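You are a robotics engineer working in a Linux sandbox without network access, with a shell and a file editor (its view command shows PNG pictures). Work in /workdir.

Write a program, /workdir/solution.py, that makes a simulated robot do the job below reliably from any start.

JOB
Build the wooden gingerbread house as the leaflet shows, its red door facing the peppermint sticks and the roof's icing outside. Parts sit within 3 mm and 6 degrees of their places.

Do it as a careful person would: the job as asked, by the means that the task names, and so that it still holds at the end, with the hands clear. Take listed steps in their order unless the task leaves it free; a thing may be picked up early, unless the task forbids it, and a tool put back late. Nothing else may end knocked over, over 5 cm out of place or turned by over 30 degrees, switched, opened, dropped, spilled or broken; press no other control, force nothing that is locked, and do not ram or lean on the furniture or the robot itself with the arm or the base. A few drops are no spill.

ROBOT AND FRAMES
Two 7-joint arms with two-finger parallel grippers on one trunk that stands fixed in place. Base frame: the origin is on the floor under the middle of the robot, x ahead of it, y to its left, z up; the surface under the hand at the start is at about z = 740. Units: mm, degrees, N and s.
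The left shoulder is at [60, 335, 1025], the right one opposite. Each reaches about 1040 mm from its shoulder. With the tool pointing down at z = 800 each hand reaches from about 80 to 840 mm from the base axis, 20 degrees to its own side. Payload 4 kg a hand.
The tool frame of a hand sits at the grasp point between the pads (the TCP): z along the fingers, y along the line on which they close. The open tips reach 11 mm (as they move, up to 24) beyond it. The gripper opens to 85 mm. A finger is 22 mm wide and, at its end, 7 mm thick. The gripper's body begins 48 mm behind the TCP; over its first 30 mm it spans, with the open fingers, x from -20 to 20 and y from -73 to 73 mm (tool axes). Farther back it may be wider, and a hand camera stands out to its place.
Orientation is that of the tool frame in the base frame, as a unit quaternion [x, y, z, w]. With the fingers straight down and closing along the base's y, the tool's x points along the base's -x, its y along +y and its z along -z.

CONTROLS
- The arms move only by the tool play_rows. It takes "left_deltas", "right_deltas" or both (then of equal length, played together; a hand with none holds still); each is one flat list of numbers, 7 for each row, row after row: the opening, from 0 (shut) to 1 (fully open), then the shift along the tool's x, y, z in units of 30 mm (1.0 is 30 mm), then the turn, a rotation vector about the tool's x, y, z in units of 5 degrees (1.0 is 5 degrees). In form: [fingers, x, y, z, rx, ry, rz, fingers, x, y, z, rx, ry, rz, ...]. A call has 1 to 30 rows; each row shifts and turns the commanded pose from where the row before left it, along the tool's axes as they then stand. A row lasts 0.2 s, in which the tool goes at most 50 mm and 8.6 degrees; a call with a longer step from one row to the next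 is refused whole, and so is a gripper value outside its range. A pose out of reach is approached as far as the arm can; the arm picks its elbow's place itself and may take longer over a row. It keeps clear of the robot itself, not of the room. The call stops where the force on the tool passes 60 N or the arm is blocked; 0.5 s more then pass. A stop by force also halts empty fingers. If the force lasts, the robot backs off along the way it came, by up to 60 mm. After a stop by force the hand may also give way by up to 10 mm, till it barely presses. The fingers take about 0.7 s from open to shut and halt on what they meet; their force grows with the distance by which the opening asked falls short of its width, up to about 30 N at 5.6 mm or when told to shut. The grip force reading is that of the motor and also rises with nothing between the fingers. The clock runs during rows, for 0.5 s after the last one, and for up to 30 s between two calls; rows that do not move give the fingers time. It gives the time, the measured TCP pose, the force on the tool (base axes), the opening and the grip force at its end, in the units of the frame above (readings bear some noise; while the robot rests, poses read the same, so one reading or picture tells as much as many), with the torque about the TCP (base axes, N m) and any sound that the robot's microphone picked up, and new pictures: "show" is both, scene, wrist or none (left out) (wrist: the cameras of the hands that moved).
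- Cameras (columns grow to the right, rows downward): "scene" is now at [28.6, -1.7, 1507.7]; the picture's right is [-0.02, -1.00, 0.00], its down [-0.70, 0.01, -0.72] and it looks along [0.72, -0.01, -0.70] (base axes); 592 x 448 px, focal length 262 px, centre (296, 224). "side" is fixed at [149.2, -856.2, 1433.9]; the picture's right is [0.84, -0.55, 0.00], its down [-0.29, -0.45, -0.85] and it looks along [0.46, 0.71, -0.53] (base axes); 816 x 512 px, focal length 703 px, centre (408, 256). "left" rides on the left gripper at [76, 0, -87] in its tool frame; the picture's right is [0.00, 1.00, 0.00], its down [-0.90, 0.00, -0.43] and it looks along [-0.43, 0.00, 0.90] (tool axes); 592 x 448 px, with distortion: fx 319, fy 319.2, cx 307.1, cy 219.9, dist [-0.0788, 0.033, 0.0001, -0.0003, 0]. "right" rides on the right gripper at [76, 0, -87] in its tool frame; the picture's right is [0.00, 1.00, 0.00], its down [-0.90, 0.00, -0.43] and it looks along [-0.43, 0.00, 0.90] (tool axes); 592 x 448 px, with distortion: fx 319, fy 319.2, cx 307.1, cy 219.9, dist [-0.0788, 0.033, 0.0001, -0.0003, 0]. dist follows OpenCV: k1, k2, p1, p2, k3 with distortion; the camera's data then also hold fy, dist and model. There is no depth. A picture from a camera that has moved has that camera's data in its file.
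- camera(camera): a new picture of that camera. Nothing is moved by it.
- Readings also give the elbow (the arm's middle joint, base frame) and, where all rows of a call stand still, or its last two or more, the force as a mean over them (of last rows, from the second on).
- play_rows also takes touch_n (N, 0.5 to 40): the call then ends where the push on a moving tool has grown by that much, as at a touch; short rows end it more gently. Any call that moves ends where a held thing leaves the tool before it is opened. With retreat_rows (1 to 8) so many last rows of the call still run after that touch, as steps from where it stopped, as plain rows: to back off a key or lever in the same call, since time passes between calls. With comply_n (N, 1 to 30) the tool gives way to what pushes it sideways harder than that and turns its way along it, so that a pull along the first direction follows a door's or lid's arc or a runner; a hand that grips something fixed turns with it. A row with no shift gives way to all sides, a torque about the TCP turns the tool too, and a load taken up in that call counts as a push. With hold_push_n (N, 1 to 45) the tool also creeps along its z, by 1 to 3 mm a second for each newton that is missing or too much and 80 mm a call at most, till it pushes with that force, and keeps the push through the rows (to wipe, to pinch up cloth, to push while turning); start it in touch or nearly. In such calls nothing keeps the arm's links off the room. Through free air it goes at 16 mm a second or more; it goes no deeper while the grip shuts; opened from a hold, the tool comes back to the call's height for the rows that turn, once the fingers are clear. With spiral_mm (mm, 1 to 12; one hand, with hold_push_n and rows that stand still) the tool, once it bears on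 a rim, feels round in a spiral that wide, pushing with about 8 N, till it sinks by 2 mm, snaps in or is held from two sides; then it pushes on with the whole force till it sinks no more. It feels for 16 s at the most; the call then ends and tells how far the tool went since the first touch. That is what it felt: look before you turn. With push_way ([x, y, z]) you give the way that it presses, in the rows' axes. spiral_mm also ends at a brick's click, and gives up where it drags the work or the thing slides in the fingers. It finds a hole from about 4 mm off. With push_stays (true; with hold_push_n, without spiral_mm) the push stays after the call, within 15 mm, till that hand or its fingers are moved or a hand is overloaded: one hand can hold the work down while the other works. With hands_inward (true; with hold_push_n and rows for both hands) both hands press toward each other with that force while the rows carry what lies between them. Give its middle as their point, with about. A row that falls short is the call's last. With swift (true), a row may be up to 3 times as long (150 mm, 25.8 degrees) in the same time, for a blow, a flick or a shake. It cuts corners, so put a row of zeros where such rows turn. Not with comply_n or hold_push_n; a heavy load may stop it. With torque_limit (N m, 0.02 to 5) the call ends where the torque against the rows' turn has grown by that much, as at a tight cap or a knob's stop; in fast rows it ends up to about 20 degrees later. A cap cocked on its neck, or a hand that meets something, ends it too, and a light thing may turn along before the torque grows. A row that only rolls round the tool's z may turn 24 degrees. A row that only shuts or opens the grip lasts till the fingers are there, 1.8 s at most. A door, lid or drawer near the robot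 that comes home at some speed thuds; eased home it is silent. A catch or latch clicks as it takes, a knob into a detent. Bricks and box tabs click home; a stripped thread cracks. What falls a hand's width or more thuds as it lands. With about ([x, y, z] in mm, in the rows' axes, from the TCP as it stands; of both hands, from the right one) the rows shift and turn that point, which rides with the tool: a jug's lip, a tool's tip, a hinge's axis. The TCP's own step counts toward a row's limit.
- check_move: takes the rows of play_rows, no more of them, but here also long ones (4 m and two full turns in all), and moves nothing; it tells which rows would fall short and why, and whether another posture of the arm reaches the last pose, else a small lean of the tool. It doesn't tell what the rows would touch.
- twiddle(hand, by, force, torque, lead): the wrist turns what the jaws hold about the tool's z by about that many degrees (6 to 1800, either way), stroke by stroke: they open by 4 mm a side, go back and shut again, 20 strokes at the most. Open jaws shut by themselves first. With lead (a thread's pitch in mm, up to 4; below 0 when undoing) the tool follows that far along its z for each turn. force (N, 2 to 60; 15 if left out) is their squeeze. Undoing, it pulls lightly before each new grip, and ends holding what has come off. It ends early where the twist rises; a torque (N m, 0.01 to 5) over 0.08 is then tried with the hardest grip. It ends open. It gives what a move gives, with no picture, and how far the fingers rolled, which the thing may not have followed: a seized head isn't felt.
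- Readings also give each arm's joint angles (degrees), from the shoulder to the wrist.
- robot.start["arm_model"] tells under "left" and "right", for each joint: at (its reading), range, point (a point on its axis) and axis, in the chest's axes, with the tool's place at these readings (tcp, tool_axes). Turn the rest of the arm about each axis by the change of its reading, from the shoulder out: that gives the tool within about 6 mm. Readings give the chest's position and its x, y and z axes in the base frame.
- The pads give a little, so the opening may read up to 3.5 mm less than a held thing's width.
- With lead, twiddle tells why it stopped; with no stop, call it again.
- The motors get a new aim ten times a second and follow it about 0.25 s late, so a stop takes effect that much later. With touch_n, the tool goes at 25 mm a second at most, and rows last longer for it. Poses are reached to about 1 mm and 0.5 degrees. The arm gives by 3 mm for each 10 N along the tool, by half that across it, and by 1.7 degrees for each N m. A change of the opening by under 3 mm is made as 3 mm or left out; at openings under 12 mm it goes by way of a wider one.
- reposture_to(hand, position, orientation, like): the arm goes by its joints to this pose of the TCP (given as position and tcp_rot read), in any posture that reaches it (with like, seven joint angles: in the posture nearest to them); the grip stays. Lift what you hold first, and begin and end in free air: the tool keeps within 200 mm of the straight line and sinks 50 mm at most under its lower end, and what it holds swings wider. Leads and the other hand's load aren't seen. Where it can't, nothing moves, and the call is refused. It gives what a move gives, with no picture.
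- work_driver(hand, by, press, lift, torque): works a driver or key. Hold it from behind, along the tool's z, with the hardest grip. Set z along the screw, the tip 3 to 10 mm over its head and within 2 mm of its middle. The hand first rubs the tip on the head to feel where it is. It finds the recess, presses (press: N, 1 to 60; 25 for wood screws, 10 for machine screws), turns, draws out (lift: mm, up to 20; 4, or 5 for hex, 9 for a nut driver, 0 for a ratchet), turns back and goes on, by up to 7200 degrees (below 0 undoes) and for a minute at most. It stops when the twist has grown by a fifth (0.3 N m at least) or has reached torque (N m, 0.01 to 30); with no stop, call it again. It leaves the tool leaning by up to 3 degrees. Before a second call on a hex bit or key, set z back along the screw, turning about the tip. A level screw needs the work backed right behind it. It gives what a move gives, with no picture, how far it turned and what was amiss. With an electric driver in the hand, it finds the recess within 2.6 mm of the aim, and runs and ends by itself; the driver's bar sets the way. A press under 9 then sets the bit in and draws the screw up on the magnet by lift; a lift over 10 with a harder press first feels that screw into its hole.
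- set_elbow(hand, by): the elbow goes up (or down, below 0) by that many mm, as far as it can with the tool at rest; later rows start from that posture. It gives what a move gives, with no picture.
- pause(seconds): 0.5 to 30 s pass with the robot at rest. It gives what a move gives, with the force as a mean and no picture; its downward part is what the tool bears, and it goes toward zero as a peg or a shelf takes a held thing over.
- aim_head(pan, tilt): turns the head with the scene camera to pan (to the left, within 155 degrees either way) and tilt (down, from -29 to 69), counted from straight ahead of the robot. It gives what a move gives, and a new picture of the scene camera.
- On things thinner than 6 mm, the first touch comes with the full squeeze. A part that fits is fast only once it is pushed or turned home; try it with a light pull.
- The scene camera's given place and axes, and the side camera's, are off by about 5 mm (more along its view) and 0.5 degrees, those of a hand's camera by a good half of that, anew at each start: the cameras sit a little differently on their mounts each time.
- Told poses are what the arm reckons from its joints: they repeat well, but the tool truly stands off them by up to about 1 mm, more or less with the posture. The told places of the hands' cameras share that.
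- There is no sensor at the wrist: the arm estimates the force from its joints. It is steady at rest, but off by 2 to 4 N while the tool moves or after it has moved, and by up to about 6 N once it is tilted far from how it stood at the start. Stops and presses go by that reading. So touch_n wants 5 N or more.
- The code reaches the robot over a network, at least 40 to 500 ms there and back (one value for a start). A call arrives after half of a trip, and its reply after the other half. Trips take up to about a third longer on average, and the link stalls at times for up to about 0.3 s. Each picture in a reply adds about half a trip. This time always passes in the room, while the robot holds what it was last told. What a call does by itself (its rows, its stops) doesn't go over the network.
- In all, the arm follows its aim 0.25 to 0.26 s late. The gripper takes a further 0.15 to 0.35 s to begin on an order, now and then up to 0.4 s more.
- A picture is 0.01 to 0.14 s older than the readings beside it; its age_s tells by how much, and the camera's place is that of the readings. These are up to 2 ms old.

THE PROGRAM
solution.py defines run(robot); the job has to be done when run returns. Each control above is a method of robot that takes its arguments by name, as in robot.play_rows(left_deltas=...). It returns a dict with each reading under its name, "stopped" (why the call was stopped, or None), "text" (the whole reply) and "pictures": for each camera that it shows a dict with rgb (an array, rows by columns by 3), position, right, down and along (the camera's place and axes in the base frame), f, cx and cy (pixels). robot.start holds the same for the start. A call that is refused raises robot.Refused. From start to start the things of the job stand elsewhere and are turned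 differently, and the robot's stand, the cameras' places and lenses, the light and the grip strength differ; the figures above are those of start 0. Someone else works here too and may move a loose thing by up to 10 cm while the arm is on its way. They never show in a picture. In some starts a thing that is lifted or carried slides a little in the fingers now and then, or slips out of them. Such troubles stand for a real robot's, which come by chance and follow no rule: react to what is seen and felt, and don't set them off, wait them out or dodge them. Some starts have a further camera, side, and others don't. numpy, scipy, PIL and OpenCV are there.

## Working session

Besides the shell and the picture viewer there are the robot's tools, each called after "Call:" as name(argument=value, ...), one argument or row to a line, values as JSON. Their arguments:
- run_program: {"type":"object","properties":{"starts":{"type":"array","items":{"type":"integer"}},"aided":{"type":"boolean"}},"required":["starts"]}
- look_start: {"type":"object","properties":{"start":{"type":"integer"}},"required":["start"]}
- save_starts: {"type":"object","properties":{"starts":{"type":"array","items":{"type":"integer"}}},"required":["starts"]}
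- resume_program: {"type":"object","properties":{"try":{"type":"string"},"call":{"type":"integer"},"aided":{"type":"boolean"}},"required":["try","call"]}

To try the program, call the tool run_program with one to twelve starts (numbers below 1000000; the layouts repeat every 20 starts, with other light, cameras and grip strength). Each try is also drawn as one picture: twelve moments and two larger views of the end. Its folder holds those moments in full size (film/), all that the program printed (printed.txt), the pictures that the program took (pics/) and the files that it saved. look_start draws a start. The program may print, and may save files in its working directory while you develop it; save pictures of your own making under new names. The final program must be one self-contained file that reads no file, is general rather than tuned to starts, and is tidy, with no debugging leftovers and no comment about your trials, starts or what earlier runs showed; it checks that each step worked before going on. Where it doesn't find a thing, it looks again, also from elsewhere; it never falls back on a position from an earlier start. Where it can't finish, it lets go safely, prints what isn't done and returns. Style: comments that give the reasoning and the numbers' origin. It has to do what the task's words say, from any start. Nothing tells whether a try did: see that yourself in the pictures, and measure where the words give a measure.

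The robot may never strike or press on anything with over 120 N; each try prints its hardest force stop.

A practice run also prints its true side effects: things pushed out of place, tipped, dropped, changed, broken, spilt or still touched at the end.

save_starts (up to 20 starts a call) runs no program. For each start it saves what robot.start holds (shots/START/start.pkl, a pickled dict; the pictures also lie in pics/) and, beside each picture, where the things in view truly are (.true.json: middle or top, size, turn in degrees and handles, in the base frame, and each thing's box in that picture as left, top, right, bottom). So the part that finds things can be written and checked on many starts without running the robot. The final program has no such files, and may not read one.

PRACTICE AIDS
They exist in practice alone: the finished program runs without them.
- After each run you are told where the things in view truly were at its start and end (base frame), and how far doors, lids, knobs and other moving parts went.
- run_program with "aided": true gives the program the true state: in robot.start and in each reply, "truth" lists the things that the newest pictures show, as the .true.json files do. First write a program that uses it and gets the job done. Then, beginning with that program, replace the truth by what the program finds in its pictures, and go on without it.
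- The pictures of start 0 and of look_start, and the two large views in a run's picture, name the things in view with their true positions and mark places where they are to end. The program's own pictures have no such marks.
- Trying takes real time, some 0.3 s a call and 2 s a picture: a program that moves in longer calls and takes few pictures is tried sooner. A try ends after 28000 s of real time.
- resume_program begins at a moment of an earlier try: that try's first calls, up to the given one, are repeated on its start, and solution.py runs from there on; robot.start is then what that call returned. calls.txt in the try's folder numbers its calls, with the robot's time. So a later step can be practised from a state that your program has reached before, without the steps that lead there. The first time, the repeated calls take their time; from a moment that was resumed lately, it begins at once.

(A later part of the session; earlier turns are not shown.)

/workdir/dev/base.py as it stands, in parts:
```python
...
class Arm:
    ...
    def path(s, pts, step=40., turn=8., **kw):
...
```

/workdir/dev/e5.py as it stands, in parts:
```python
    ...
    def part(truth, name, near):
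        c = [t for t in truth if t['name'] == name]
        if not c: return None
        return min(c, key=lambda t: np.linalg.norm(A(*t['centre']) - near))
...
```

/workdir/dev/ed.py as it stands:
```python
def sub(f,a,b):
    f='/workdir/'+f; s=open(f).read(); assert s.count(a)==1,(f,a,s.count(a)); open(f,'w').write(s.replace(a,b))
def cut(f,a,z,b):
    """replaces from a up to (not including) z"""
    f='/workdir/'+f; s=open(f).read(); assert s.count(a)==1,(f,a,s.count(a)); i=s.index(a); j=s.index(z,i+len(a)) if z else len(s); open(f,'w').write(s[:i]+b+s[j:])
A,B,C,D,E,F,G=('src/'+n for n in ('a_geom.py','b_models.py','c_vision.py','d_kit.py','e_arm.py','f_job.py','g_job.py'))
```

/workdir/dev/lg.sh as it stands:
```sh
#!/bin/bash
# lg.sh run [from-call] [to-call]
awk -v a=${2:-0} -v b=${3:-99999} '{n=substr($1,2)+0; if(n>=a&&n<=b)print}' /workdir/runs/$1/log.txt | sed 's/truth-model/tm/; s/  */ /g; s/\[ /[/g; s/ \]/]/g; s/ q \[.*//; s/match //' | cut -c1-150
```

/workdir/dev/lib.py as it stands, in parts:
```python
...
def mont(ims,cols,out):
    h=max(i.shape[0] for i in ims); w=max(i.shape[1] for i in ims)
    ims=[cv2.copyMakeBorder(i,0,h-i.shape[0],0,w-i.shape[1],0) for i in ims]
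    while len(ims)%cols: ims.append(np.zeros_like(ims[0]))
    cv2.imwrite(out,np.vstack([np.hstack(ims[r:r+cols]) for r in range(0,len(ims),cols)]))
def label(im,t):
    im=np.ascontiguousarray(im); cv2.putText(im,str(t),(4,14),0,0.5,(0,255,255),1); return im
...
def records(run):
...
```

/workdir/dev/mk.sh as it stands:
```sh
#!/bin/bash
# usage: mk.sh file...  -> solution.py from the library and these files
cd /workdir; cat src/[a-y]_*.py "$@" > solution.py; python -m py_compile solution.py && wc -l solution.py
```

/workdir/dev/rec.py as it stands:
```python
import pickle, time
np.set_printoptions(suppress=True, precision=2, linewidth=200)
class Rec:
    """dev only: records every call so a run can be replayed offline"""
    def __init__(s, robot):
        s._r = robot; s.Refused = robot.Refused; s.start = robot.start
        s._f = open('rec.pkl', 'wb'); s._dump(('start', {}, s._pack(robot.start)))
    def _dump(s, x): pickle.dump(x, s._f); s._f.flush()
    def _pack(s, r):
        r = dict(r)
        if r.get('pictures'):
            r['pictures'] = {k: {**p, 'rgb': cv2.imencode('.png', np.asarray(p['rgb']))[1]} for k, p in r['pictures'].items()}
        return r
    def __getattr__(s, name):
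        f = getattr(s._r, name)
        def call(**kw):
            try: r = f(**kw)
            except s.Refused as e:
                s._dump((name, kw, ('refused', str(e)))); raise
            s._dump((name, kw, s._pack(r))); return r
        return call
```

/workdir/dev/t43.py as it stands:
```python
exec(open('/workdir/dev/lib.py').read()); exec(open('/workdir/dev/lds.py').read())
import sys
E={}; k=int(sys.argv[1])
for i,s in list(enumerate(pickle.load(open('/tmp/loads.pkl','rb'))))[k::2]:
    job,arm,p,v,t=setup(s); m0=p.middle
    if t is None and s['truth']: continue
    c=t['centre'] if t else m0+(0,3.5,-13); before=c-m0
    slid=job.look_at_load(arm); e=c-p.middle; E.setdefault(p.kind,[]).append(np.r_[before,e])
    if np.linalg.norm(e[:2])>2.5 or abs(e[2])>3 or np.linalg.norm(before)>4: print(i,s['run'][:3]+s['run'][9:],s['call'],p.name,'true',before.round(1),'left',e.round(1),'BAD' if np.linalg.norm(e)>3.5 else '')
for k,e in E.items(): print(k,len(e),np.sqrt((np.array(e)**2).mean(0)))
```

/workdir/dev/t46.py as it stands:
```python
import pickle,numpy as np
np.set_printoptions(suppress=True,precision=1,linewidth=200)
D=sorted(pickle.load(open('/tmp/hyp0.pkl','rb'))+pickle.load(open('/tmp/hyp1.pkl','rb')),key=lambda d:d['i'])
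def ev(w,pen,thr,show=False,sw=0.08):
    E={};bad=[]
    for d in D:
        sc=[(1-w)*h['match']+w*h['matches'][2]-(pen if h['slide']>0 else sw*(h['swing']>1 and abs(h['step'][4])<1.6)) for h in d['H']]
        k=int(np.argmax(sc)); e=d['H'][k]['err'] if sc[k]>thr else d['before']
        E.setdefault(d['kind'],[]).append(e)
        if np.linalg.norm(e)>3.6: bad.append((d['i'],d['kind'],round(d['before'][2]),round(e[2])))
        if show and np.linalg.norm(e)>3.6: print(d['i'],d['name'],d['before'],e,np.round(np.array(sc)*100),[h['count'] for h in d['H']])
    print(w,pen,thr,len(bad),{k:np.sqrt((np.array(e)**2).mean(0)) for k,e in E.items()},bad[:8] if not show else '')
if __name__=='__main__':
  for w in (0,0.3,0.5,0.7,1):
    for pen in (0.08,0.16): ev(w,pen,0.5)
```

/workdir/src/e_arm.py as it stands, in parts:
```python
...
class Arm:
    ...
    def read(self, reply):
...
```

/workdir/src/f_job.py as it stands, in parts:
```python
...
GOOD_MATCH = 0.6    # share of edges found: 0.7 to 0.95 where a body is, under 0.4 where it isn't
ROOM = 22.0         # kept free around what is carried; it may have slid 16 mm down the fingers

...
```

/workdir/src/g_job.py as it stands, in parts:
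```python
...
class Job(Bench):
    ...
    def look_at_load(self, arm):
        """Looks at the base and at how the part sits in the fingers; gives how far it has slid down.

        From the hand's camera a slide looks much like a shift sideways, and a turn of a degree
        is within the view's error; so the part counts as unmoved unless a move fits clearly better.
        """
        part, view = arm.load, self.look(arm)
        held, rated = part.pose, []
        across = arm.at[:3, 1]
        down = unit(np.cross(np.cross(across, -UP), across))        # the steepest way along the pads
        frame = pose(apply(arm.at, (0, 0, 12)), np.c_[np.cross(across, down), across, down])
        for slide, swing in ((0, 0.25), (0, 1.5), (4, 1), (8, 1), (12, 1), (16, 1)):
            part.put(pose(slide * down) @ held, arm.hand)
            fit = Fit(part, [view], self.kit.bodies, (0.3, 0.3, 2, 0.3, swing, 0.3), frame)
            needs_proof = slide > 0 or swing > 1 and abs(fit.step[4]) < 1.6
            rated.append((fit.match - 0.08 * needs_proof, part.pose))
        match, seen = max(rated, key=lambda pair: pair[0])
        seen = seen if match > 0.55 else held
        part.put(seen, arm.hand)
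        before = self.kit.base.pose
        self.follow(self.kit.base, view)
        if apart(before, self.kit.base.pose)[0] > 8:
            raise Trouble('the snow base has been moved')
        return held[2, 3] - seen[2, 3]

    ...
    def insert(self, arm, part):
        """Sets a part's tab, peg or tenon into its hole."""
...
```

```bash
cd /workdir && cp keep/src_022/c_vision.py src/c_vision.py && cat > dev/t47.py <<'E'
import sys; sys.path.insert(0,'dev')
from t46 import *
for d in D:
    if d['run'].startswith('024'):
        d['before']=d['before']-(0,9.4,0)
        for h in d['H']: h['err']=h['err']-(0,9.4,0)
def ev(k,cap,pen,thr,sw=0.08,n=7):
    E={};bad=[]
    for d in D:
        sc=[h['match']+k*min(cap,h['info'][2])-(pen if h['slide']>0 else sw*(h['swing']>1 and abs(h['step'][4])<1.6)) for h in d['H'][:n]]
        j=int(np.argmax(sc)); e=d['H'][j]['err'] if sc[j]>thr else d['before']
        E.setdefault(d['kind'],[]).append(e)
        if np.linalg.norm(e)>3.6: bad.append((d['i'],d['kind'],round(d['before'][2]),round(e[2])))
    print(k,cap,pen,thr,n,len(bad),' '.join('%s %s'%(k[:4],np.sqrt((np.array(e)**2).mean(0))) for k,e in E.items()),bad[:8])
ev(0,0,0.08,0.55,n=6)
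for k in (0.005,0.01,0.015,0.02):
    for cap in (15,30): ev(k,cap,0.08,0.55)
ev(0.01,20,0.1,0.55); ev(0.01,20,0.12,0.55); ev(0.01,20,0.08,0.55,n=6)
E
python dev/t47.py | sed 's/  */ /g'
```

```text
0 0 0.08 0.55 6 7 gabl [0.7 0.7 1.5] wall [0.8 0.6 2. ] roof [0.7 1.1 3.5] stic [0.6 0.6 0.8] tree [0.7 0.7 1.6] chim [0.5 0.6 1. ] gumd [0.8 0.6 0.9] [(165, 'wall', 1, 12), (256, 'wall', 1, 4), (327, 'tree', 0, 8), (388, 'gable', 1, 4), (402, 'roof', -17, -17), (403, 'roof', -17, -17), (404, 'roof', -17, -17)]
0.005 15 0.08 0.55 7 5 gabl [0.7 0.7 1.5] wall [0.8 0.6 2.9] roof [0.7 0.9 2.9] stic [0.6 0.6 0.8] tree [0.7 0.7 1. ] chim [0.6 0.6 0.9] gumd [0.8 0.6 0.9] [(256, 'wall', 1, 22), (388, 'gable', 1, 4), (399, 'gumdrop', 1, 3), (403, 'roof', -17, -17), (404, 'roof', -17, -17)]
0.005 30 0.08 0.55 7 3 gabl [0.7 0.7 1.5] wall [0.8 0.6 2.9] roof [0.7 0.5 0.7] stic [0.6 0.6 0.8] tree [0.7 0.7 1. ] chim [0.6 0.6 0.9] gumd [0.8 0.6 0.9] [(256, 'wall', 1, 22), (388, 'gable', 1, 4), (399, 'gumdrop', 1, 3)]
0.01 15 0.08 0.55 7 3 gabl [0.7 0.7 1.5] wall [0.8 0.6 2.9] roof [0.7 0.6 0.7] stic [0.6 0.6 0.8] tree [0.7 0.7 1. ] chim [0.6 0.6 0.9] gumd [0.8 0.6 0.9] [(146, 'wall', 2, 23), (388, 'gable', 1, 4), (399, 'gumdrop', 1, 3)]
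0.01 30 0.08 0.55 7 3 gabl [0.7 0.7 1.5] wall [0.8 0.6 2.9] roof [0.7 0.5 0.7] stic [0.6 0.6 0.8] tree [0.7 0.7 1. ] chim [0.6 0.6 0.9] gumd [0.8 0.6 0.9] [(146, 'wall', 2, 23), (388, 'gable', 1, 4), (399, 'gumdrop', 1, 3)]
0.015 15 0.08 0.55 7 3 gabl [0.7 0.7 1.5] wall [0.8 0.6 2.9] roof [0.7 0.6 0.7] stic [0.6 0.6 0.8] tree [0.7 0.7 1. ] chim [0.6 0.6 0.9] gumd [0.8 0.6 0.9] [(146, 'wall', 2, 23), (388, 'gable', 1, 4), (399, 'gumdrop', 1, 3)]
0.015 30 0.08 0.55 7 3 gabl [0.7 0.7 1.5] wall [0.8 0.6 2.9] roof [0.7 0.5 0.7] stic [0.6 0.6 0.8] tree [0.7 0.7 1. ] chim [0.6 0.6 0.9] gumd [0.8 0.6 0.9] [(146, 'wall', 2, 23), (388, 'gable', 1, 4), (399, 'gumdrop', 1, 3)]
0.02 15 0.08 0.55 7 4 gabl [0.7 0.7 1.5] wall [0.8 0.6 2.9] roof [0.7 0.5 0.7] stic [0.6 0.6 0.8] tree [0.7 0.7 1. ] chim [0.6 0.6 0.9] gumd [0.8 0.6 0.9] [(89, 'wall', 2, 4), (146, 'wall', 2, 23), (388, 'gable', 1, 4), (399, 'gumdrop', 1, 3)]
0.02 30 0.08 0.55 7 4 gabl [0.7 0.7 1.5] wall [0.8 0.6 2.9] roof [0.7 0.5 0.7] stic [0.6 0.6 0.8] tree [0.7 0.7 1. ] chim [0.6 0.6 0.9] gumd [0.8 0.6 0.9] [(89, 'wall', 2, 4), (146, 'wall', 2, 23), (388, 'gable', 1, 4), (399, 'gumdrop', 1, 3)]
0.01 20 0.1 0.55 7 2 gabl [0.7 0.7 1.5] wall [0.8 0.6 1.4] roof [0.7 0.5 0.7] stic [0.6 0.6 0.8] tree [0.7 0.7 1. ] chim [0.6 0.6 0.9] gumd [0.8 0.6 0.9] [(388, 'gable', 1, 4), (399, 'gumdrop', 1, 3)]
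0.01 20 0.12 0.55 7 2 gabl [0.7 0.7 1.5] wall [0.8 0.6 1.4] roof [0.7 0.6 0.7] stic [0.6 0.6 0.8] tree [0.7 0.7 1. ] chim [0.6 0.6 0.9] gumd [0.8 0.6 0.9] [(388, 'gable', 1, 4), (399, 'gumdrop', 1, 3)]
0.01 20 0.08 0.55 6 2 gabl [0.7 0.7 1.5] wall [0.8 0.6 1.4] roof [0.7 0.5 0.7] stic [0.6 0.6 0.8] tree [0.7 0.7 1. ] chim [0.6 0.6 0.9] gumd [0.8 0.6 0.9] [(388, 'gable', 1, 4), (399, 'gumdrop', 1, 3)]
```

```bash
cd /workdir && python - <<'E'
exec(open('dev/ed.py').read())
sub(G,"""            rated.append((fit.match - 0.08 * needs_proof, part.pose))
        match, seen = max(rated, key=lambda pair: pair[0])
        seen = seen if match > 0.55 else held
""","""            # A plate's long edges fit at any slide; only its few cross edges pin that down, so they count extra.
            pinned = min(fit.information[2, 2], 20) / 100
            rated.append((fit.match + pinned - 0.08 * needs_proof, part.pose))
        merit, seen = max(rated, key=lambda pair: pair[0])
        seen = seen if merit > 0.55 else held
""")
sub(F,"it may have slid 16 mm down the fingers","it may have slid 18 mm down the fingers")
E
sed -i 's/m0+(0,3.5,-13)/m0+(0,-4.7,-17.4)/' dev/t43.py; (python dev/t43.py 0 > /tmp/o0 & python dev/t43.py 1 > /tmp/o1; wait); sort -n /tmp/o0 /tmp/o1 | sed 's/  */ /g' | grep BAD; dev/mk.sh dev/rec.py dev/dbg.py
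```

```text
279 02360 163 right roof panel true [ -4.4 -3.8 -14.5] left [-3.3 0.3 1.3] BAD
388 02599 80 door gable true [-0.9 0.7 0.6] left [-1.1 -0.9 3.8] BAD
2186 solution.py
```

Call:
run_program(
  starts=[100,101,103,107,111,114,115,119],
  aided=true,
)

```text
start 100: the program ran to its end; ended at 557 s after 413 calls; force stops 0; side effects: none; picture: runs/026_start100/film.png
truly, at the start (base frame, mm): door gable middle [562.0, 250.0, 825.0], turned -90.0 degrees; window gable middle [614.0, 250.0, 825.0], turned -90.0 degrees; side wall panel middle [514.0, 250.0, 799.0], turned -90.0 degrees; side wall panel middle [464.0, 250.0, 799.0], turned -90.0 degrees; roof panel middle [617.0, -250.0, 801.0], turned -90.0 degrees; roof panel middle [567.0, -250.0, 801.0], turned -90.0 degrees; chimney middle [504.0, -250.0, 792.0], turned -90.0 degrees; fir tree middle [409.0, 290.0, 802.0], turned -90.0 degrees; fir tree middle [409.0, 210.0, 802.0], turned -90.0 degrees; peppermint stick middle [464.0, -195.0, 790.0], turned -90.0 degrees; peppermint stick middle [464.0, -305.0, 790.0], turned -90.0 degrees; red gumdrop middle [409.0, -305.0, 777.0], turned -90.0 degrees; yellow gumdrop middle [409.0, -195.0, 777.0], turned -90.0 degrees; green gumdrop middle [409.0, -250.0, 777.0], turned -90.0 degrees; slotted block middle [509.0, -250.0, 763.0], turned -90.0 degrees; slotted block middle [509.0, 250.0, 763.0], turned -90.0 degrees
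truly, at the end (base frame, mm): door gable middle [482.0, 0.0, 827.0], turned -90.0 degrees; window gable middle [575.0, 0.0, 827.0], turned -90.0 degrees; side wall panel middle [529.0, -50.0, 801.0], turned 180.0 degrees; side wall panel middle [529.0, 51.0, 801.0], turned 180.0 degrees; roof panel middle [529.0, 33.0, 865.0], turned 180.0 degrees; roof panel middle [529.0, -33.0, 865.0], turned 0.0 degrees; chimney middle [529.0, 0.0, 902.0], turned -90.0 degrees; fir tree middle [477.0, -98.0, 804.0], turned -90.0 degrees; fir tree middle [477.0, 98.0, 804.0], turned -90.0 degrees; peppermint stick middle [452.0, 32.0, 792.0], turned 0.0 degrees; peppermint stick middle [452.0, -32.0, 792.0], turned 0.0 degrees; red gumdrop middle [423.0, 80.0, 779.0], turned -30.0 degrees; yellow gumdrop middle [419.0, 0.0, 779.0], turned 0.0 degrees; green gumdrop middle [423.0, -80.0, 779.0], turned 15.0 degrees; slotted block middle [509.0, 250.0, 763.0], turned -90.0 degrees; slotted block middle [509.0, -250.0, 763.0], turned -90.0 degrees
The house is built.
time 557 calls 413

start 101: the program ran to its end; ended at 567 s after 435 calls; force stops 0; side effects: none; picture: runs/026_start101/film.png
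truly, at the start (base frame, mm): door gable middle [462.0, 250.0, 825.0], turned -90.0 degrees; window gable middle [514.0, 250.0, 825.0], turned -90.0 degrees; side wall panel middle [414.0, 250.0, 799.0], turned -90.0 degrees; side wall panel middle [364.0, 250.0, 799.0], turned -90.0 degrees; roof panel middle [517.0, -250.0, 801.0], turned -90.0 degrees; roof panel middle [467.0, -250.0, 801.0], turned -90.0 degrees; chimney middle [404.0, -250.0, 792.0], turned -90.0 degrees; fir tree middle [309.0, 290.0, 802.0], turned -90.0 degrees; fir tree middle [309.0, 210.0, 802.0], turned -90.0 degrees; peppermint stick middle [364.0, -195.0, 790.0], turned -90.0 degrees; peppermint stick middle [364.0, -305.0, 790.0], turned -90.0 degrees; red gumdrop middle [309.0, -305.0, 777.0], turned -90.0 degrees; yellow gumdrop middle [309.0, -195.0, 777.0], turned -90.0 degrees; green gumdrop middle [309.0, -250.0, 777.0], turned -90.0 degrees; slotted block middle [409.0, 250.0, 763.0], turned -90.0 degrees; slotted block middle [409.0, -250.0, 763.0], turned -90.0 degrees
truly, at the end (base frame, mm): door gable middle [382.0, 0.0, 827.0], turned -90.0 degrees; window gable middle [475.0, 0.0, 827.0], turned -90.0 degrees; side wall panel middle [429.0, -50.0, 801.0], turned 180.0 degrees; side wall panel middle [429.0, 50.0, 801.0], turned -180.0 degrees; roof panel middle [429.0, 33.0, 865.0], turned -180.0 degrees; roof panel middle [429.0, -33.0, 865.0], turned 0.0 degrees; chimney middle [429.0, 0.0, 902.0], turned -90.0 degrees; fir tree middle [377.0, -98.0, 804.0], turned -90.0 degrees; fir tree middle [377.0, 98.0, 804.0], turned -90.0 degrees; peppermint stick middle [352.0, 32.0, 792.0], turned 0.0 degrees; peppermint stick middle [352.0, -31.0, 792.0], turned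 0.0 degrees; red gumdrop middle [323.0, 80.0, 779.0], turned -30.0 degrees; yellow gumdrop middle [319.0, 0.0, 779.0], turned 0.0 degrees; green gumdrop middle [323.0, -80.0, 779.0], turned 14.0 degrees; slotted block middle [409.0, 250.0, 763.0], turned -90.0 degrees; slotted block middle [409.0, -250.0, 763.0], turned -90.0 degrees
The house is built.
time 567 calls 435

start 103: the program ran to its end; ended at 592 s after 435 calls; force stops 0; side effects: none; picture: runs/026_start103/film.png
truly, at the start (base frame, mm): door gable middle [512.0, 350.0, 825.0], turned -90.0 degrees; window gable middle [564.0, 350.0, 825.0], turned -90.0 degrees; side wall panel middle [464.0, 350.0, 799.0], turned -90.0 degrees; side wall panel middle [414.0, 350.0, 799.0], turned -90.0 degrees; roof panel middle [567.0, -150.0, 801.0], turned -90.0 degrees; roof panel middle [517.0, -150.0, 801.0], turned -90.0 degrees; chimney middle [454.0, -150.0, 792.0], turned -90.0 degrees; fir tree middle [359.0, 390.0, 802.0], turned -90.0 degrees; fir tree middle [359.0, 310.0, 802.0], turned -90.0 degrees; peppermint stick middle [414.0, -95.0, 790.0], turned -90.0 degrees; peppermint stick middle [414.0, -205.0, 790.0], turned -90.0 degrees; red gumdrop middle [359.0, -205.0, 777.0], turned -90.0 degrees; yellow gumdrop middle [359.0, -95.0, 777.0], turned -90.0 degrees; green gumdrop middle [359.0, -150.0, 777.0], turned -90.0 degrees; slotted block middle [459.0, -150.0, 763.0], turned -90.0 degrees; slotted block middle [459.0, 350.0, 763.0], turned -90.0 degrees
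truly, at the end (base frame, mm): door gable middle [432.0, 100.0, 827.0], turned -90.0 degrees; window gable middle [524.0, 100.0, 827.0], turned -90.0 degrees; side wall panel middle [479.0, 50.0, 801.0], turned 180.0 degrees; side wall panel middle [479.0, 150.0, 801.0], turned 180.0 degrees; roof panel middle [480.0, 133.0, 865.0], turned 180.0 degrees; roof panel middle [479.0, 67.0, 865.0], turned 0.0 degrees; chimney middle [479.0, 100.0, 902.0], turned -90.0 degrees; fir tree middle [427.0, 2.0, 804.0], turned -90.0 degrees; fir tree middle [427.0, 198.0, 804.0], turned -90.0 degrees; peppermint stick middle [402.0, 133.0, 792.0], turned 0.0 degrees; peppermint stick middle [402.0, 68.0, 792.0], turned 0.0 degrees; red gumdrop middle [373.0, 181.0, 779.0], turned -30.0 degrees; yellow gumdrop middle [369.0, 100.0, 779.0], turned -1.0 degrees; green gumdrop middle [373.0, 20.0, 779.0], turned 16.0 degrees; slotted block middle [459.0, 350.0, 763.0], turned -90.0 degrees; slotted block middle [459.0, -150.0, 763.0], turned -90.0 degrees
The house is built.
time 592 calls 435

start 107: the program ran to its end; ended at 728 s after 419 calls; force stops 0; side effects: none; picture: runs/026_start107/film.png
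truly, at the start (base frame, mm): door gable middle [512.0, 350.0, 825.0], turned -90.0 degrees; window gable middle [564.0, 350.0, 825.0], turned -90.0 degrees; side wall panel middle [464.0, 350.0, 799.0], turned -90.0 degrees; side wall panel middle [414.0, 350.0, 799.0], turned -90.0 degrees; roof panel middle [567.0, -150.0, 801.0], turned -90.0 degrees; roof panel middle [517.0, -150.0, 801.0], turned -90.0 degrees; chimney middle [454.0, -150.0, 792.0], turned -90.0 degrees; fir tree middle [359.0, 390.0, 802.0], turned -90.0 degrees; fir tree middle [359.0, 310.0, 802.0], turned -90.0 degrees; peppermint stick middle [414.0, -95.0, 790.0], turned -90.0 degrees; peppermint stick middle [414.0, -205.0, 790.0], turned -90.0 degrees; red gumdrop middle [359.0, -205.0, 777.0], turned -90.0 degrees; yellow gumdrop middle [359.0, -95.0, 777.0], turned -90.0 degrees; green gumdrop middle [359.0, -150.0, 777.0], turned -90.0 degrees; slotted block middle [459.0, -150.0, 763.0], turned -90.0 degrees; slotted block middle [459.0, 350.0, 763.0], turned -90.0 degrees
truly, at the end (base frame, mm): door gable middle [432.0, 100.0, 827.0], turned -90.0 degrees; window gable middle [524.0, 100.0, 827.0], turned -90.0 degrees; side wall panel middle [479.0, 50.0, 801.0], turned 180.0 degrees; side wall panel middle [479.0, 150.0, 801.0], turned -180.0 degrees; roof panel middle [479.0, 133.0, 865.0], turned -180.0 degrees; roof panel middle [479.0, 67.0, 865.0], turned 0.0 degrees; chimney middle [479.0, 100.0, 902.0], turned -90.0 degrees; fir tree middle [427.0, 2.0, 804.0], turned -90.0 degrees; fir tree middle [427.0, 198.0, 804.0], turned -90.0 degrees; peppermint stick middle [402.0, 132.0, 792.0], turned 0.0 degrees; peppermint stick middle [402.0, 68.0, 792.0], turned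 0.0 degrees; red gumdrop middle [373.0, 180.0, 779.0], turned -30.0 degrees; yellow gumdrop middle [369.0, 100.0, 779.0], turned 0.0 degrees; green gumdrop middle [373.0, 20.0, 779.0], turned 15.0 degrees; slotted block middle [459.0, 350.0, 763.0], turned -90.0 degrees; slotted block middle [459.0, -150.0, 763.0], turned -90.0 degrees
The house is built.
time 728 calls 419

start 111: the program ran to its end; ended at 630 s after 448 calls; force stops 0; side effects: none; picture: runs/026_start111/film.png
truly, at the start (base frame, mm): door gable middle [462.0, 300.0, 825.0], turned -90.0 degrees; window gable middle [514.0, 300.0, 825.0], turned -90.0 degrees; side wall panel middle [414.0, 300.0, 799.0], turned -90.0 degrees; side wall panel middle [364.0, 300.0, 799.0], turned -90.0 degrees; roof panel middle [517.0, -200.0, 801.0], turned -90.0 degrees; roof panel middle [467.0, -200.0, 801.0], turned -90.0 degrees; chimney middle [404.0, -200.0, 792.0], turned -90.0 degrees; fir tree middle [309.0, 340.0, 802.0], turned -90.0 degrees; fir tree middle [309.0, 260.0, 802.0], turned -90.0 degrees; peppermint stick middle [364.0, -145.0, 790.0], turned -90.0 degrees; peppermint stick middle [364.0, -255.0, 790.0], turned -90.0 degrees; red gumdrop middle [309.0, -255.0, 777.0], turned -90.0 degrees; yellow gumdrop middle [309.0, -145.0, 777.0], turned -90.0 degrees; green gumdrop middle [309.0, -200.0, 777.0], turned -90.0 degrees; slotted block middle [409.0, -200.0, 763.0], turned -90.0 degrees; slotted block middle [409.0, 300.0, 763.0], turned -90.0 degrees
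truly, at the end (base frame, mm): door gable middle [382.0, 50.0, 827.0], turned -90.0 degrees; window gable middle [474.0, 50.0, 827.0], turned -90.0 degrees; side wall panel middle [429.0, 0.0, 801.0], turned 180.0 degrees; side wall panel middle [429.0, 100.0, 801.0], turned -180.0 degrees; roof panel middle [429.0, 83.0, 865.0], turned 180.0 degrees; roof panel middle [429.0, 17.0, 865.0], turned 0.0 degrees; chimney middle [429.0, 50.0, 902.0], turned -90.0 degrees; fir tree middle [377.0, -48.0, 804.0], turned -90.0 degrees; fir tree middle [377.0, 148.0, 804.0], turned -90.0 degrees; peppermint stick middle [352.0, 82.0, 792.0], turned 0.0 degrees; peppermint stick middle [352.0, 18.0, 792.0], turned 0.0 degrees; red gumdrop middle [323.0, 130.0, 779.0], turned -30.0 degrees; yellow gumdrop middle [319.0, 50.0, 779.0], turned 3.0 degrees; green gumdrop middle [323.0, -30.0, 779.0], turned 15.0 degrees; slotted block middle [409.0, 300.0, 763.0], turned -90.0 degrees; slotted block middle [409.0, -200.0, 763.0], turned -90.0 degrees
The house is built.
time 630 calls 448

start 114: the program ran to its end; ended at 707 s after 434 calls; force stops 0; side effects: none; picture: runs/026_start114/film.png
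truly, at the start (base frame, mm): door gable middle [462.0, 300.0, 825.0], turned -90.0 degrees; window gable middle [514.0, 300.0, 825.0], turned -90.0 degrees; side wall panel middle [414.0, 300.0, 799.0], turned -90.0 degrees; side wall panel middle [364.0, 300.0, 799.0], turned -90.0 degrees; roof panel middle [517.0, -200.0, 801.0], turned -90.0 degrees; roof panel middle [467.0, -200.0, 801.0], turned -90.0 degrees; chimney middle [404.0, -200.0, 792.0], turned -90.0 degrees; fir tree middle [309.0, 340.0, 802.0], turned -90.0 degrees; fir tree middle [309.0, 260.0, 802.0], turned -90.0 degrees; peppermint stick middle [364.0, -145.0, 790.0], turned -90.0 degrees; peppermint stick middle [364.0, -255.0, 790.0], turned -90.0 degrees; red gumdrop middle [309.0, -255.0, 777.0], turned -90.0 degrees; yellow gumdrop middle [309.0, -145.0, 777.0], turned -90.0 degrees; green gumdrop middle [309.0, -200.0, 777.0], turned -90.0 degrees; slotted block middle [409.0, 300.0, 763.0], turned -90.0 degrees; snow base middle [399.0, 50.0, 764.0], turned -90.0 degrees
truly, at the end (base frame, mm): door gable middle [382.0, 50.0, 827.0], turned -90.0 degrees; window gable middle [474.0, 50.0, 827.0], turned -90.0 degrees; side wall panel middle [429.0, 0.0, 801.0], turned 180.0 degrees; side wall panel middle [429.0, 100.0, 801.0], turned -180.0 degrees; roof panel middle [429.0, 83.0, 865.0], turned -180.0 degrees; roof panel middle [429.0, 17.0, 865.0], turned 0.0 degrees; chimney middle [429.0, 50.0, 902.0], turned -90.0 degrees; fir tree middle [377.0, -48.0, 804.0], turned -90.0 degrees; fir tree middle [377.0, 148.0, 804.0], turned -90.0 degrees; peppermint stick middle [352.0, 82.0, 792.0], turned 0.0 degrees; peppermint stick middle [352.0, 18.0, 792.0], turned 0.0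 degrees; red gumdrop middle [323.0, 130.0, 779.0], turned -30.0 degrees; yellow gumdrop middle [319.0, 50.0, 779.0], turned 0.0 degrees; green gumdrop middle [323.0, -30.0, 779.0], turned 15.0 degrees; slotted block middle [409.0, 300.0, 763.0], turned -90.0 degrees; slotted block middle [409.0, -200.0, 763.0], turned -90.0 degrees
The house is built.
time 707 calls 434

start 115: the program ran to its end; ended at 856 s after 587 calls; force stops 0; side effects: none; picture: runs/026_start115/film.png
truly, at the start (base frame, mm): door gable middle [562.0, 350.0, 825.0], turned -90.0 degrees; window gable middle [614.0, 350.0, 825.0], turned -90.0 degrees; side wall panel middle [514.0, 350.0, 799.0], turned -90.0 degrees; side wall panel middle [464.0, 350.0, 799.0], turned -90.0 degrees; roof panel middle [617.0, -150.0, 801.0], turned -90.0 degrees; roof panel middle [567.0, -150.0, 801.0], turned -90.0 degrees; chimney middle [504.0, -150.0, 792.0], turned -90.0 degrees; fir tree middle [409.0, 390.0, 802.0], turned -90.0 degrees; fir tree middle [409.0, 310.0, 802.0], turned -90.0 degrees; peppermint stick middle [464.0, -95.0, 790.0], turned -90.0 degrees; peppermint stick middle [464.0, -205.0, 790.0], turned -90.0 degrees; red gumdrop middle [409.0, -205.0, 777.0], turned -90.0 degrees; yellow gumdrop middle [409.0, -95.0, 777.0], turned -90.0 degrees; green gumdrop middle [409.0, -150.0, 777.0], turned -90.0 degrees; slotted block middle [509.0, -150.0, 763.0], turned -90.0 degrees; snow base middle [499.0, 100.0, 764.0], turned -90.0 degrees
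truly, at the end (base frame, mm): door gable middle [482.0, 100.0, 827.0], turned -90.0 degrees; window gable middle [574.0, 100.0, 827.0], turned -90.0 degrees; side wall panel middle [529.0, 50.0, 801.0], turned -180.0 degrees; side wall panel middle [529.0, 150.0, 801.0], turned -180.0 degrees; roof panel middle [530.0, 133.0, 865.0], turned 180.0 degrees; roof panel middle [529.0, 67.0, 865.0], turned 0.0 degrees; chimney middle [529.0, 100.0, 902.0], turned -90.0 degrees; fir tree middle [477.0, 2.0, 804.0], turned -90.0 degrees; fir tree middle [477.0, 198.0, 804.0], turned -90.0 degrees; peppermint stick middle [452.0, 132.0, 792.0], turned 0.0 degrees; peppermint stick middle [452.0, 69.0, 792.0], turned 0.0 degrees; red gumdrop middle [423.0, 181.0, 779.0], turned -30.0 degrees; yellow gumdrop middle [419.0, 101.0, 779.0], turned 84.0 degrees; green gumdrop middle [423.0, 20.0, 779.0], turned 14.0 degrees; slotted block middle [509.0, 350.0, 763.0], turned -90.0 degrees; slotted block middle [509.0, -150.0, 763.0], turned -90.0 degrees
the yellow gumdrop does not go into its hole; trying again
the yellow gumdrop has moved in the fingers; trying again
The house is built.
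time 856 calls 587

start 119: the program ran to its end; ended at 611 s after 422 calls; force stops 0; side effects: none; picture: runs/026_start119/film.png
truly, at the start (base frame, mm): door gable middle [462.0, 150.0, 825.0], turned -90.0 degrees; window gable middle [514.0, 150.0, 825.0], turned -90.0 degrees; side wall panel middle [414.0, 150.0, 799.0], turned -90.0 degrees; side wall panel middle [364.0, 150.0, 799.0], turned -90.0 degrees; roof panel middle [517.0, -350.0, 801.0], turned -90.0 degrees; roof panel middle [467.0, -350.0, 801.0], turned -90.0 degrees; chimney middle [404.0, -350.0, 792.0], turned -90.0 degrees; fir tree middle [309.0, 190.0, 802.0], turned -90.0 degrees; fir tree middle [309.0, 110.0, 802.0], turned -90.0 degrees; peppermint stick middle [364.0, -295.0, 790.0], turned -90.0 degrees; peppermint stick middle [364.0, -405.0, 790.0], turned -90.0 degrees; red gumdrop middle [309.0, -405.0, 777.0], turned -90.0 degrees; yellow gumdrop middle [309.0, -295.0, 777.0], turned -90.0 degrees; green gumdrop middle [309.0, -350.0, 777.0], turned -90.0 degrees; slotted block middle [409.0, -350.0, 763.0], turned -90.0 degrees; slotted block middle [409.0, 150.0, 763.0], turned -90.0 degrees
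truly, at the end (base frame, mm): door gable middle [382.0, -100.0, 827.0], turned -90.0 degrees; window gable middle [474.0, -100.0, 827.0], turned -90.0 degrees; side wall panel middle [429.0, -150.0, 801.0], turned -180.0 degrees; side wall panel middle [429.0, -50.0, 801.0], turned 180.0 degrees; roof panel middle [430.0, -67.0, 865.0], turned -180.0 degrees; roof panel middle [429.0, -133.0, 865.0], turned 0.0 degrees; chimney middle [429.0, -100.0, 902.0], turned -90.0 degrees; fir tree middle [377.0, -198.0, 804.0], turned -90.0 degrees; fir tree middle [377.0, -2.0, 804.0], turned -90.0 degrees; peppermint stick middle [352.0, -67.0, 792.0], turned 0.0 degrees; peppermint stick middle [352.0, -132.0, 792.0], turned -1.0 degrees; red gumdrop middle [323.0, -20.0, 779.0], turned -31.0 degrees; yellow gumdrop middle [319.0, -100.0, 779.0], turned 0.0 degrees; green gumdrop middle [323.0, -180.0, 779.0], turned 15.0 degrees; slotted block middle [409.0, 150.0, 763.0], turned -90.0 degrees; slotted block middle [409.0, -350.0, 763.0], turned -90.0 degrees
The house is built.
time 611 calls 422
```

```bash
cd /workdir && n=$(grep -n "insert right yellow" runs/026_start115/log.txt | head -1 | sed 's/.*\[\([0-9]*\) .*/\1/'); echo $n; dev/lg.sh 026_start115 $((n-8)) $((n+70)) | grep -v "fit snow" | awk '!/move right at/ || NR<22' | head -75
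```

```text
376
[369 522] move right at [406.98 -82.34 979.28] err [-0.52 -0.44 -0.37] 0.47 w 35.7
[371 523] fit right block 0.96 n 555 [0.43 -0.21 0.05 -0. 0. -0.01] tm [0.67 0.74 1.94] yaw -90.0 tilt 0
[371 523] fit yellow gumdrop 0.77 n 35 [0.34 -0.1 0.19 1.03 0.59 -0.07] tm [0.68 1.51 2.18] yaw -90.0 tilt 0
[371 523] GRASP w 21/36 tip [0. -1. 6.] yaw -90 lean [-12. -0.] placing
[371 523] take right yellow gumdrop
[372 525] move right at [407.88 -82.96 843.7] err [-0.06 0.16 -0.11] 0.35 w 35.7
[373 527] move right 10 at [407.78 -90.66 809.7] err [-0.19 -0.25 0.13] 0.18 w 35.7
[374 528] move right 10 at [408.18 -92.06 799.4] err [0.21 0.43 -0.39] 0.18 w 35.7
[375 529] move right at [408.28 -92.16 799.5] err [0.1 -0.1 0.1] 0.00 w 21.2
[376 530] move right at [408.18 -92.26 819.6] err [-0.1 -0.1 0.1] 0.00 w 21.2
[376 530] insert right yellow gumdrop
[378 534] move right at [403.18 98.94 836.3] err [-0.21 0.21 0.03] 0.49 w 21.2
[381 537] move right at [402.03 98.61 836.33] err [-0.7 0.22 0.64] 0.31 w 21.2
[382 538] move right at [415.13 98.41 835.43] err [0.4 -0.07 -0.26] 0.26 w 21.2
[382 538] look_at_load right
[384 539] fit yellow gumdrop 0.41 n 59 [-0.09 -0.12 -0.88 0.06 -0.06 0.] tm [-0.62 0.77 2.31] yaw 0.0 tilt 3
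[384 539] fit yellow gumdrop 0.42 n 55 [-0.11 0.04 -0.27 -0.05 -2.28 0.] tm [-1.15 0.59 2.84] yaw 0.0 tilt 3
[384 539] fit yellow gumdrop 0.16 n 56 [-0.06 -0.29 -2.6 0.03 -0.16 0.] tm [-0.62 0.95 4.58] yaw 0.0 tilt 3
[384 539] fit yellow gumdrop 0.08 n 61 [-0.08 0.33 -2.82 -0.11 -0.28 -0.02] tm [-0.69 0.28 8.36] yaw 0.0 tilt 3
[384 539] fit yellow gumdrop 0.09 n 70 [-0.06 0.37 -4.4 -0.11 -0.23 -0.01] tm [-0.68 0.24 10.78] yaw 0.0 tilt 3
[384 539] fit yellow gumdrop 0.14 n 69 [0.03 0.17 0.25 -0.07 0.15 -0.] tm [-0.41 0.47 19.44] yaw 0.0 tilt 3
[384 539] -> look_at_load -0.35477751514497413
[385 541] move right 8 at [415.31 98.49 817.09] err [0.19 0.02 -0.49] 0.36 w 21.2
[386 543] move right 8 TOUCH at [415.31 98.79 811.69] err [0.19 0.33 14.11] 0.33 w 21.2
[388 545] move right 8 at [414.71 99.09 818.09] err [-0.41 0.62 0.51] 0.33 w 21.2
[389 547] move right 8 TOUCH at [415.81 97.89 810.89] err [0.69 -0.57 13.31] 0.36 w 21.2
[391 550] move right 8 at [416.51 98.39 816.59] err [-0.41 -0.09 -0.99] 0.18 w 21.2
[392 552] move right 8 TOUCH at [419.31 98.29 809.39] err [2.39 -0.18 11.81] 0.56 w 21.2
[394 554] move right 8 at [416.01 100.29 817.99] err [-0. 0.26 0.41] 0.12 w 21.2
[395 556] move right 8 TOUCH at [417.01 99.99 809.29] err [1. -0.03 11.71] 0.48 w 21.2
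[397 558] move right 8 at [414.81 100.49 817.59] err [0.6 0.47 0.01] 0.12 w 21.2
[398 561] move right 8 TOUCH at [414.71 99.59 807.09] err [0.5 -0.42 9.51] 0.45 w 20.8
[400 563] move right 8 at [413.61 98.69 817.99] err [0.29 0.24 0.41] 0.12 w 20.8
[401 565] move right 8 TOUCH at [412.61 99.49 806.39] err [-0.71 1.05 8.81] 0.12 w 20.8
[403 568] move right 8 at [413.81 97.09 817.09] err [-0.42 0.19 -0.49] 0.54 w 20.8
[404 570] move right 8 TOUCH at [414.61 97.59 806.69] err [0.38 0.7 9.11] 0.23 w 20.8
[406 572] move right 8 at [415.61 97.19 817.19] err [-0.42 0.28 -0.39] 0.23 w 20.8
[407 575] move right 8 TOUCH at [416.31 97.09 806.79] err [0.28 0.19 9.21] 0.45 w 20.8
[409 577] move right 8 at [418.31 98.09 817.59] err [-0.21 -0.4 0.01] 0.24 w 20.8
[410 579] move right 8 TOUCH at [418.61 98.89 806.99] err [0.09 0.41 9.41] 0.23 w 20.8
[412 582] move right 8 at [417.81 100.69 817.69] err [-0.05 0.2 0.11] 0.47 w 20.8
[413 584] move right 8 TOUCH at [418.21 100.99 806.89] err [0.36 0.51 9.31] 0.23 w 20.8
[415 586] move right 8 at [416.21 101.99 817.49] err [0.06 0.28 -0.09] 0.23 w 20.8
[416 588] move right 8 TOUCH at [416.11 101.89 807.09] err [-0.04 0.19 9.51] 0.29 w 20.8
[418 590] move right 8 at [414.01 101.49 817.19] err [-0.04 -0.2 -0.39] 0.40 w 20.8
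[419 592] move right 8 TOUCH at [415.01 101.79 806.89] err [0.97 0.11 9.31] 0.45 w 20.8
[421 595] move right 8 at [412.01 100.19 817.09] err [-0.35 -0.25 -0.49] 0.16 w 20.8
[422 597] move right 8 TOUCH at [413.21 100.19 806.79] err [0.86 -0.24 9.21] 0.23 w 20.8
[424 600] move right 8 at [410.91 98.69 816.89] err [-0.81 0.25 -0.69] 0.51 w 20.8
[425 602] move right 8 TOUCH at [412.31 98.59 806.49] err [0.59 0.16 8.91] 0.25 w 20.8
[427 604] move right 8 at [412.01 95.89 817.39] err [-0.38 -0.56 -0.19] 0.49 w 20.8
[428 606] move right 8 TOUCH at [412.31 97.39 806.49] err [-0.07 0.95 8.91] 0.34 w 20.8
[430 609] move right 8 at [414.11 95.49 817.19] err [0.01 0.27 -0.4] 0.43 w 20.8
[431 611] move right 8 TOUCH at [413.71 95.69 806.99] err [-0.38 0.47 9.4] 0.62 w 20.8
[433 613] move right 8 at [416.21 95.39 817.19] err [0.01 0.15 -0.39] 0.36 w 20.8
[434 615] move right 8 TOUCH at [416.21 95.59 806.89] err [0.02 0.36 9.31] 0.14 w 20.8
[436 618] move right 8 at [416.51 96.49 817.39] err [-1.38 0. -0.19] 0.25 w 20.8
[437 620] move right 8 TOUCH at [418.51 96.79 807.19] err [0.63 0.31 9.61] 0.22 w 20.8
[439 622] move right 8 at [414.61 98.49 817.09] err [-0.51 0.02 -0.49] 0.25 w 20.8
[440 624] move right 8 TOUCH at [415.21 98.99 806.49] err [0.09 0.53 8.91] 0.33 w 20.8
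[442 627] TROUBLE in insert the yellow gumdrop does not go into its hole
[442 627] hand_over right
[443 627] CHECK left hand would fall short: row 4, 5 (row 4: the arm would meet the other arm; short by 47.0 mm and 8.0 degrees; no clear posture reac
[444 627] CHECK left hand would fall short: row 4, 5 (row 4: the arm would meet the other arm; short by 88.0 mm and 16.0 degrees; no clear posture rea
```

```bash
cd /workdir && dev/lg.sh 026_start115 378 384 | grep "fit snow"; dev/lg.sh 026_start115 445 545 | grep -v "move \|CHECK" | cut -c1-135 | head -40; grep MOUNT runs/026_start115/log.txt | sed 's/  */ /g'; python - <<'E'
exec(open('/workdir/dev/lib.py').read())
R=records('026_start115'); ims=[]
cs=[i for i,(n,k,r) in enumerate(R) if n=='camera' and 380<i<480][:4]
for c in cs:
    for cam,p in R[c][2]['pictures'].items(): ims.append(label(cv2.resize((255*(p['rgb'][120:400,170:450,::-1]/255.)**.7).astype(np.uint8),None,fx=1.4,fy=1.4),f'{c} {cam}'))
    print(c,[t for t in R[c][2]['truth'] if 'yellow' in t['name']])
mont(ims,4,'/tmp/a.png')
for c in (385,386,389,392,398,401): print(c,R[c][2]['right_force'],R[c][2]['right_ft_torque'])
E
```

```text
[380 536] fit snow base 0.97 n 368 [-0.66 -0.26 -0.58 -0. -0. 0.05] tm [-0.05 0.92 0.61] yaw -90.0 tilt 0
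[384 539] fit snow base 0.99 n 368 [0.06 0.03 0.07 -0. -0. 0.] tm [-0.11 0.89 0.53] yaw -90.0 tilt 0
[453 639] best yellow gumdrop 0.23 n 79 at [448.96 228.45 922.49] tilt 58 tm [-2.96 0.55 2.51] yaw 41.0 tilt 93
[453 639] best yellow gumdrop 0.60 n 111 at [446.45 227.96 923.74] tilt 94 tm [-0.45 1.04 1.26] yaw 41.0 tilt 93
[453 639] best yellow gumdrop 0.60 n 110 at [446.44 227.94 923.7] tilt 94 tm [-0.44 1.06 1.3] yaw 41.0 tilt 93
[454 644] TROUBLE in hand_over the yellow gumdrop has moved in the fingers
[460 657] hand_over right
[469 670] best yellow gumdrop 0.47 n 119 at [449.04 -30.1 883.79] tilt 85 tm [0.96 1.1 0.21] yaw 86.0 tilt 86
[469 670] best yellow gumdrop 0.47 n 116 at [449.04 -30.09 883.8] tilt 85 tm [0.96 1.09 0.2] yaw 86.0 tilt 86
[469 670] best yellow gumdrop 0.48 n 117 at [449.07 -30.07 883.84] tilt 85 tm [0.93 1.07 0.16] yaw 86.0 tilt 86
[472 677] fit yellow gumdrop 0.49 n 167 [-0.03 0. -0. -0.1 -0.02 0.02] tm [0.93 1.05 0.18] yaw 86.0 tilt 86
[472 677] fit yellow gumdrop 0.56 n 84 [-0.27 0.04 -0.02 -0. -0. 0.] tm [0.68 0.95 0.12] yaw 86.0 tilt 86
[472 677] GRASP w 8/24 tip [1. 10. -13.] yaw 5 lean [-43. -22.] 
[472 677] take left yellow gumdrop
[483 690] measure_hold left
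[483 690] fit yellow gumdrop 0.73 n 81 [0.18 -0.03 0.18 -0.03 1.06 0.75] tm [0.61 1.67 1.24] yaw 86.0 tilt 86
[490 719] hand_over left
[500 733] best yellow gumdrop 0.88 n 69 at [449.68 -31.66 903.] tilt 58 tm [0.32 0.66 1.] yaw 26.0 tilt 59
[503 736] fit yellow gumdrop 0.91 n 120 [0.14 -0.01 -0. -0.08 -0.2 -0.1] tm [0.45 0.72 1.] yaw 26.0 tilt 59
[503 736] fit yellow gumdrop 0.97 n 86 [0.31 -0.02 -0.54 0.01 0.01 -0.] tm [0.43 0.9 0.41] yaw 26.0 tilt 59
[503 736] GRASP w 21/36 tip [0. 1. 6.] yaw -61 lean [42. 19.] placing
[503 736] take right yellow gumdrop
[514 748] measure_hold right
[514 748] fit yellow gumdrop 0.73 n 101 [-0.12 -0.01 0.73 0.14 -0.48 -0.38] tm [0.47 0.58 0.99] yaw 25.0 tilt 60
[515 748] ELBOW left 27 30 raised 0 gaps [207.91 8.06] [-37.7 45.6 -84.3 132.1 -78.8 -17.6 -57.4]
[522 770] insert right yellow gumdrop
[526 777] fit snow base 0.98 n 364 [0.23 0.14 0.02 -0. -0. -0.] tm [-0.33 0.75 0.52] yaw -90.0 tilt 0
[528 780] look_at_load right
[530 781] fit yellow gumdrop 0.65 n 49 [0.33 -0.16 -0.58 0.09 0.07 0.01] tm [-0.22 1.45 0.56] yaw 84.0 tilt 2
[530 781] fit yellow gumdrop 0.62 n 50 [0.28 -0.16 -0.7 0.08 0.68 0.01] tm [-0.12 1.46 0.47] yaw 84.0 tilt 2
[530 781] fit yellow gumdrop 0.65 n 48 [0.21 -0.12 -4.61 0.08 0.54 0.01] tm [-0.18 1.41 0.55] yaw 84.0 tilt 2
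[530 781] fit yellow gumdrop 0.02 n 56 [-0.05 0.24 -0.4 -0.11 -0.24 -0.01] tm [-0.7 0.94 8.73] yaw 84.0 tilt 2
[530 781] fit yellow gumdrop 0.07 n 56 [-0.02 -0.09 -1.53 0.03 -0.13 0.01] tm [-0.65 1.3 11.61] yaw 84.0 tilt 2
[530 781] fit yellow gumdrop 0.11 n 64 [0.05 -0.1 1.97 0.03 0.28 0.] tm [-0.36 1.27 19.13] yaw 84.0 tilt 2
[530 781] fit snow base 1.00 n 368 [0.13 -0.19 0.15 -0. 0. -0.01] tm [-0.46 0.94 0.37] yaw -90.0 tilt 0
[530 781] -> look_at_load -0.5764778447603476
[536 790] verify right yellow gumdrop
[536 790] fit yellow gumdrop 1.00 n 62 [-0.83 -0.65 1.23 -0.47 -0.21 -0.08] tm [0.19 1.7 0.62] yaw 84.0 tilt 0
[536 790] -> verify True
[536 790] inspect
[22 36] MOUNT right [ 3.23 -0.85 10.49 -0.03 0.31 -0.21] base [499.05 98.98 772.71 -0.01 0.01 0.32] worst 1.2 [200. 200. 200.]
[40 64] MOUNT left [ 1.58 2.13 6.32 -0.05 -0.25 -0.11] base [497.53 101.57 774.13 -0. 0. 0.18] worst 1.1 [200. 200. 200.]
384 [{'name': 'yellow gumdrop', 'centre': [419.0, 99.0, 814.0], 'size': [22.0, 22.0, 32.0], 'yaw': 0.0, 'tilt': 3, 'foot_top_z': [797.0, 831.0]}]
451 [{'name': 'yellow gumdrop', 'centre': [446.0, 229.0, 925.0], 'size': [22.0, 22.0, 32.0], 'yaw': 41.0, 'tilt': 93, 'foot_top_z': [908.0, 941.0]}]
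453 [{'name': 'yellow gumdrop', 'centre': [446.0, 229.0, 925.0], 'size': [22.0, 22.0, 32.0], 'yaw': 41.0, 'tilt': 93, 'foot_top_z': [908.0, 941.0]}]
467 [{'name': 'yellow gumdrop', 'centre': [450.0, -29.0, 884.0], 'size': [22.0, 22.0, 32.0], 'yaw': 86.0, 'tilt': 86, 'foot_top_z': [868.0, 901.0]}]
385 [0.0, 1.4, 0.3] [-0.13, 0.0, 0.01]
386 [0.4, 1.7, 1.1] [-0.12, 0.22, -0.16]
389 [0.0, -0.9, 0.7] [0.28, 0.1, 0.02]
392 [1.8, 0.1, 0.7] [0.13, -0.07, 0.01]
398 [1.0, 0.8, -0.7] [0.0, 0.09, 0.08]
401 [-0.1, 0.8, 1.0] [-0.12, 0.08, -0.1]
```

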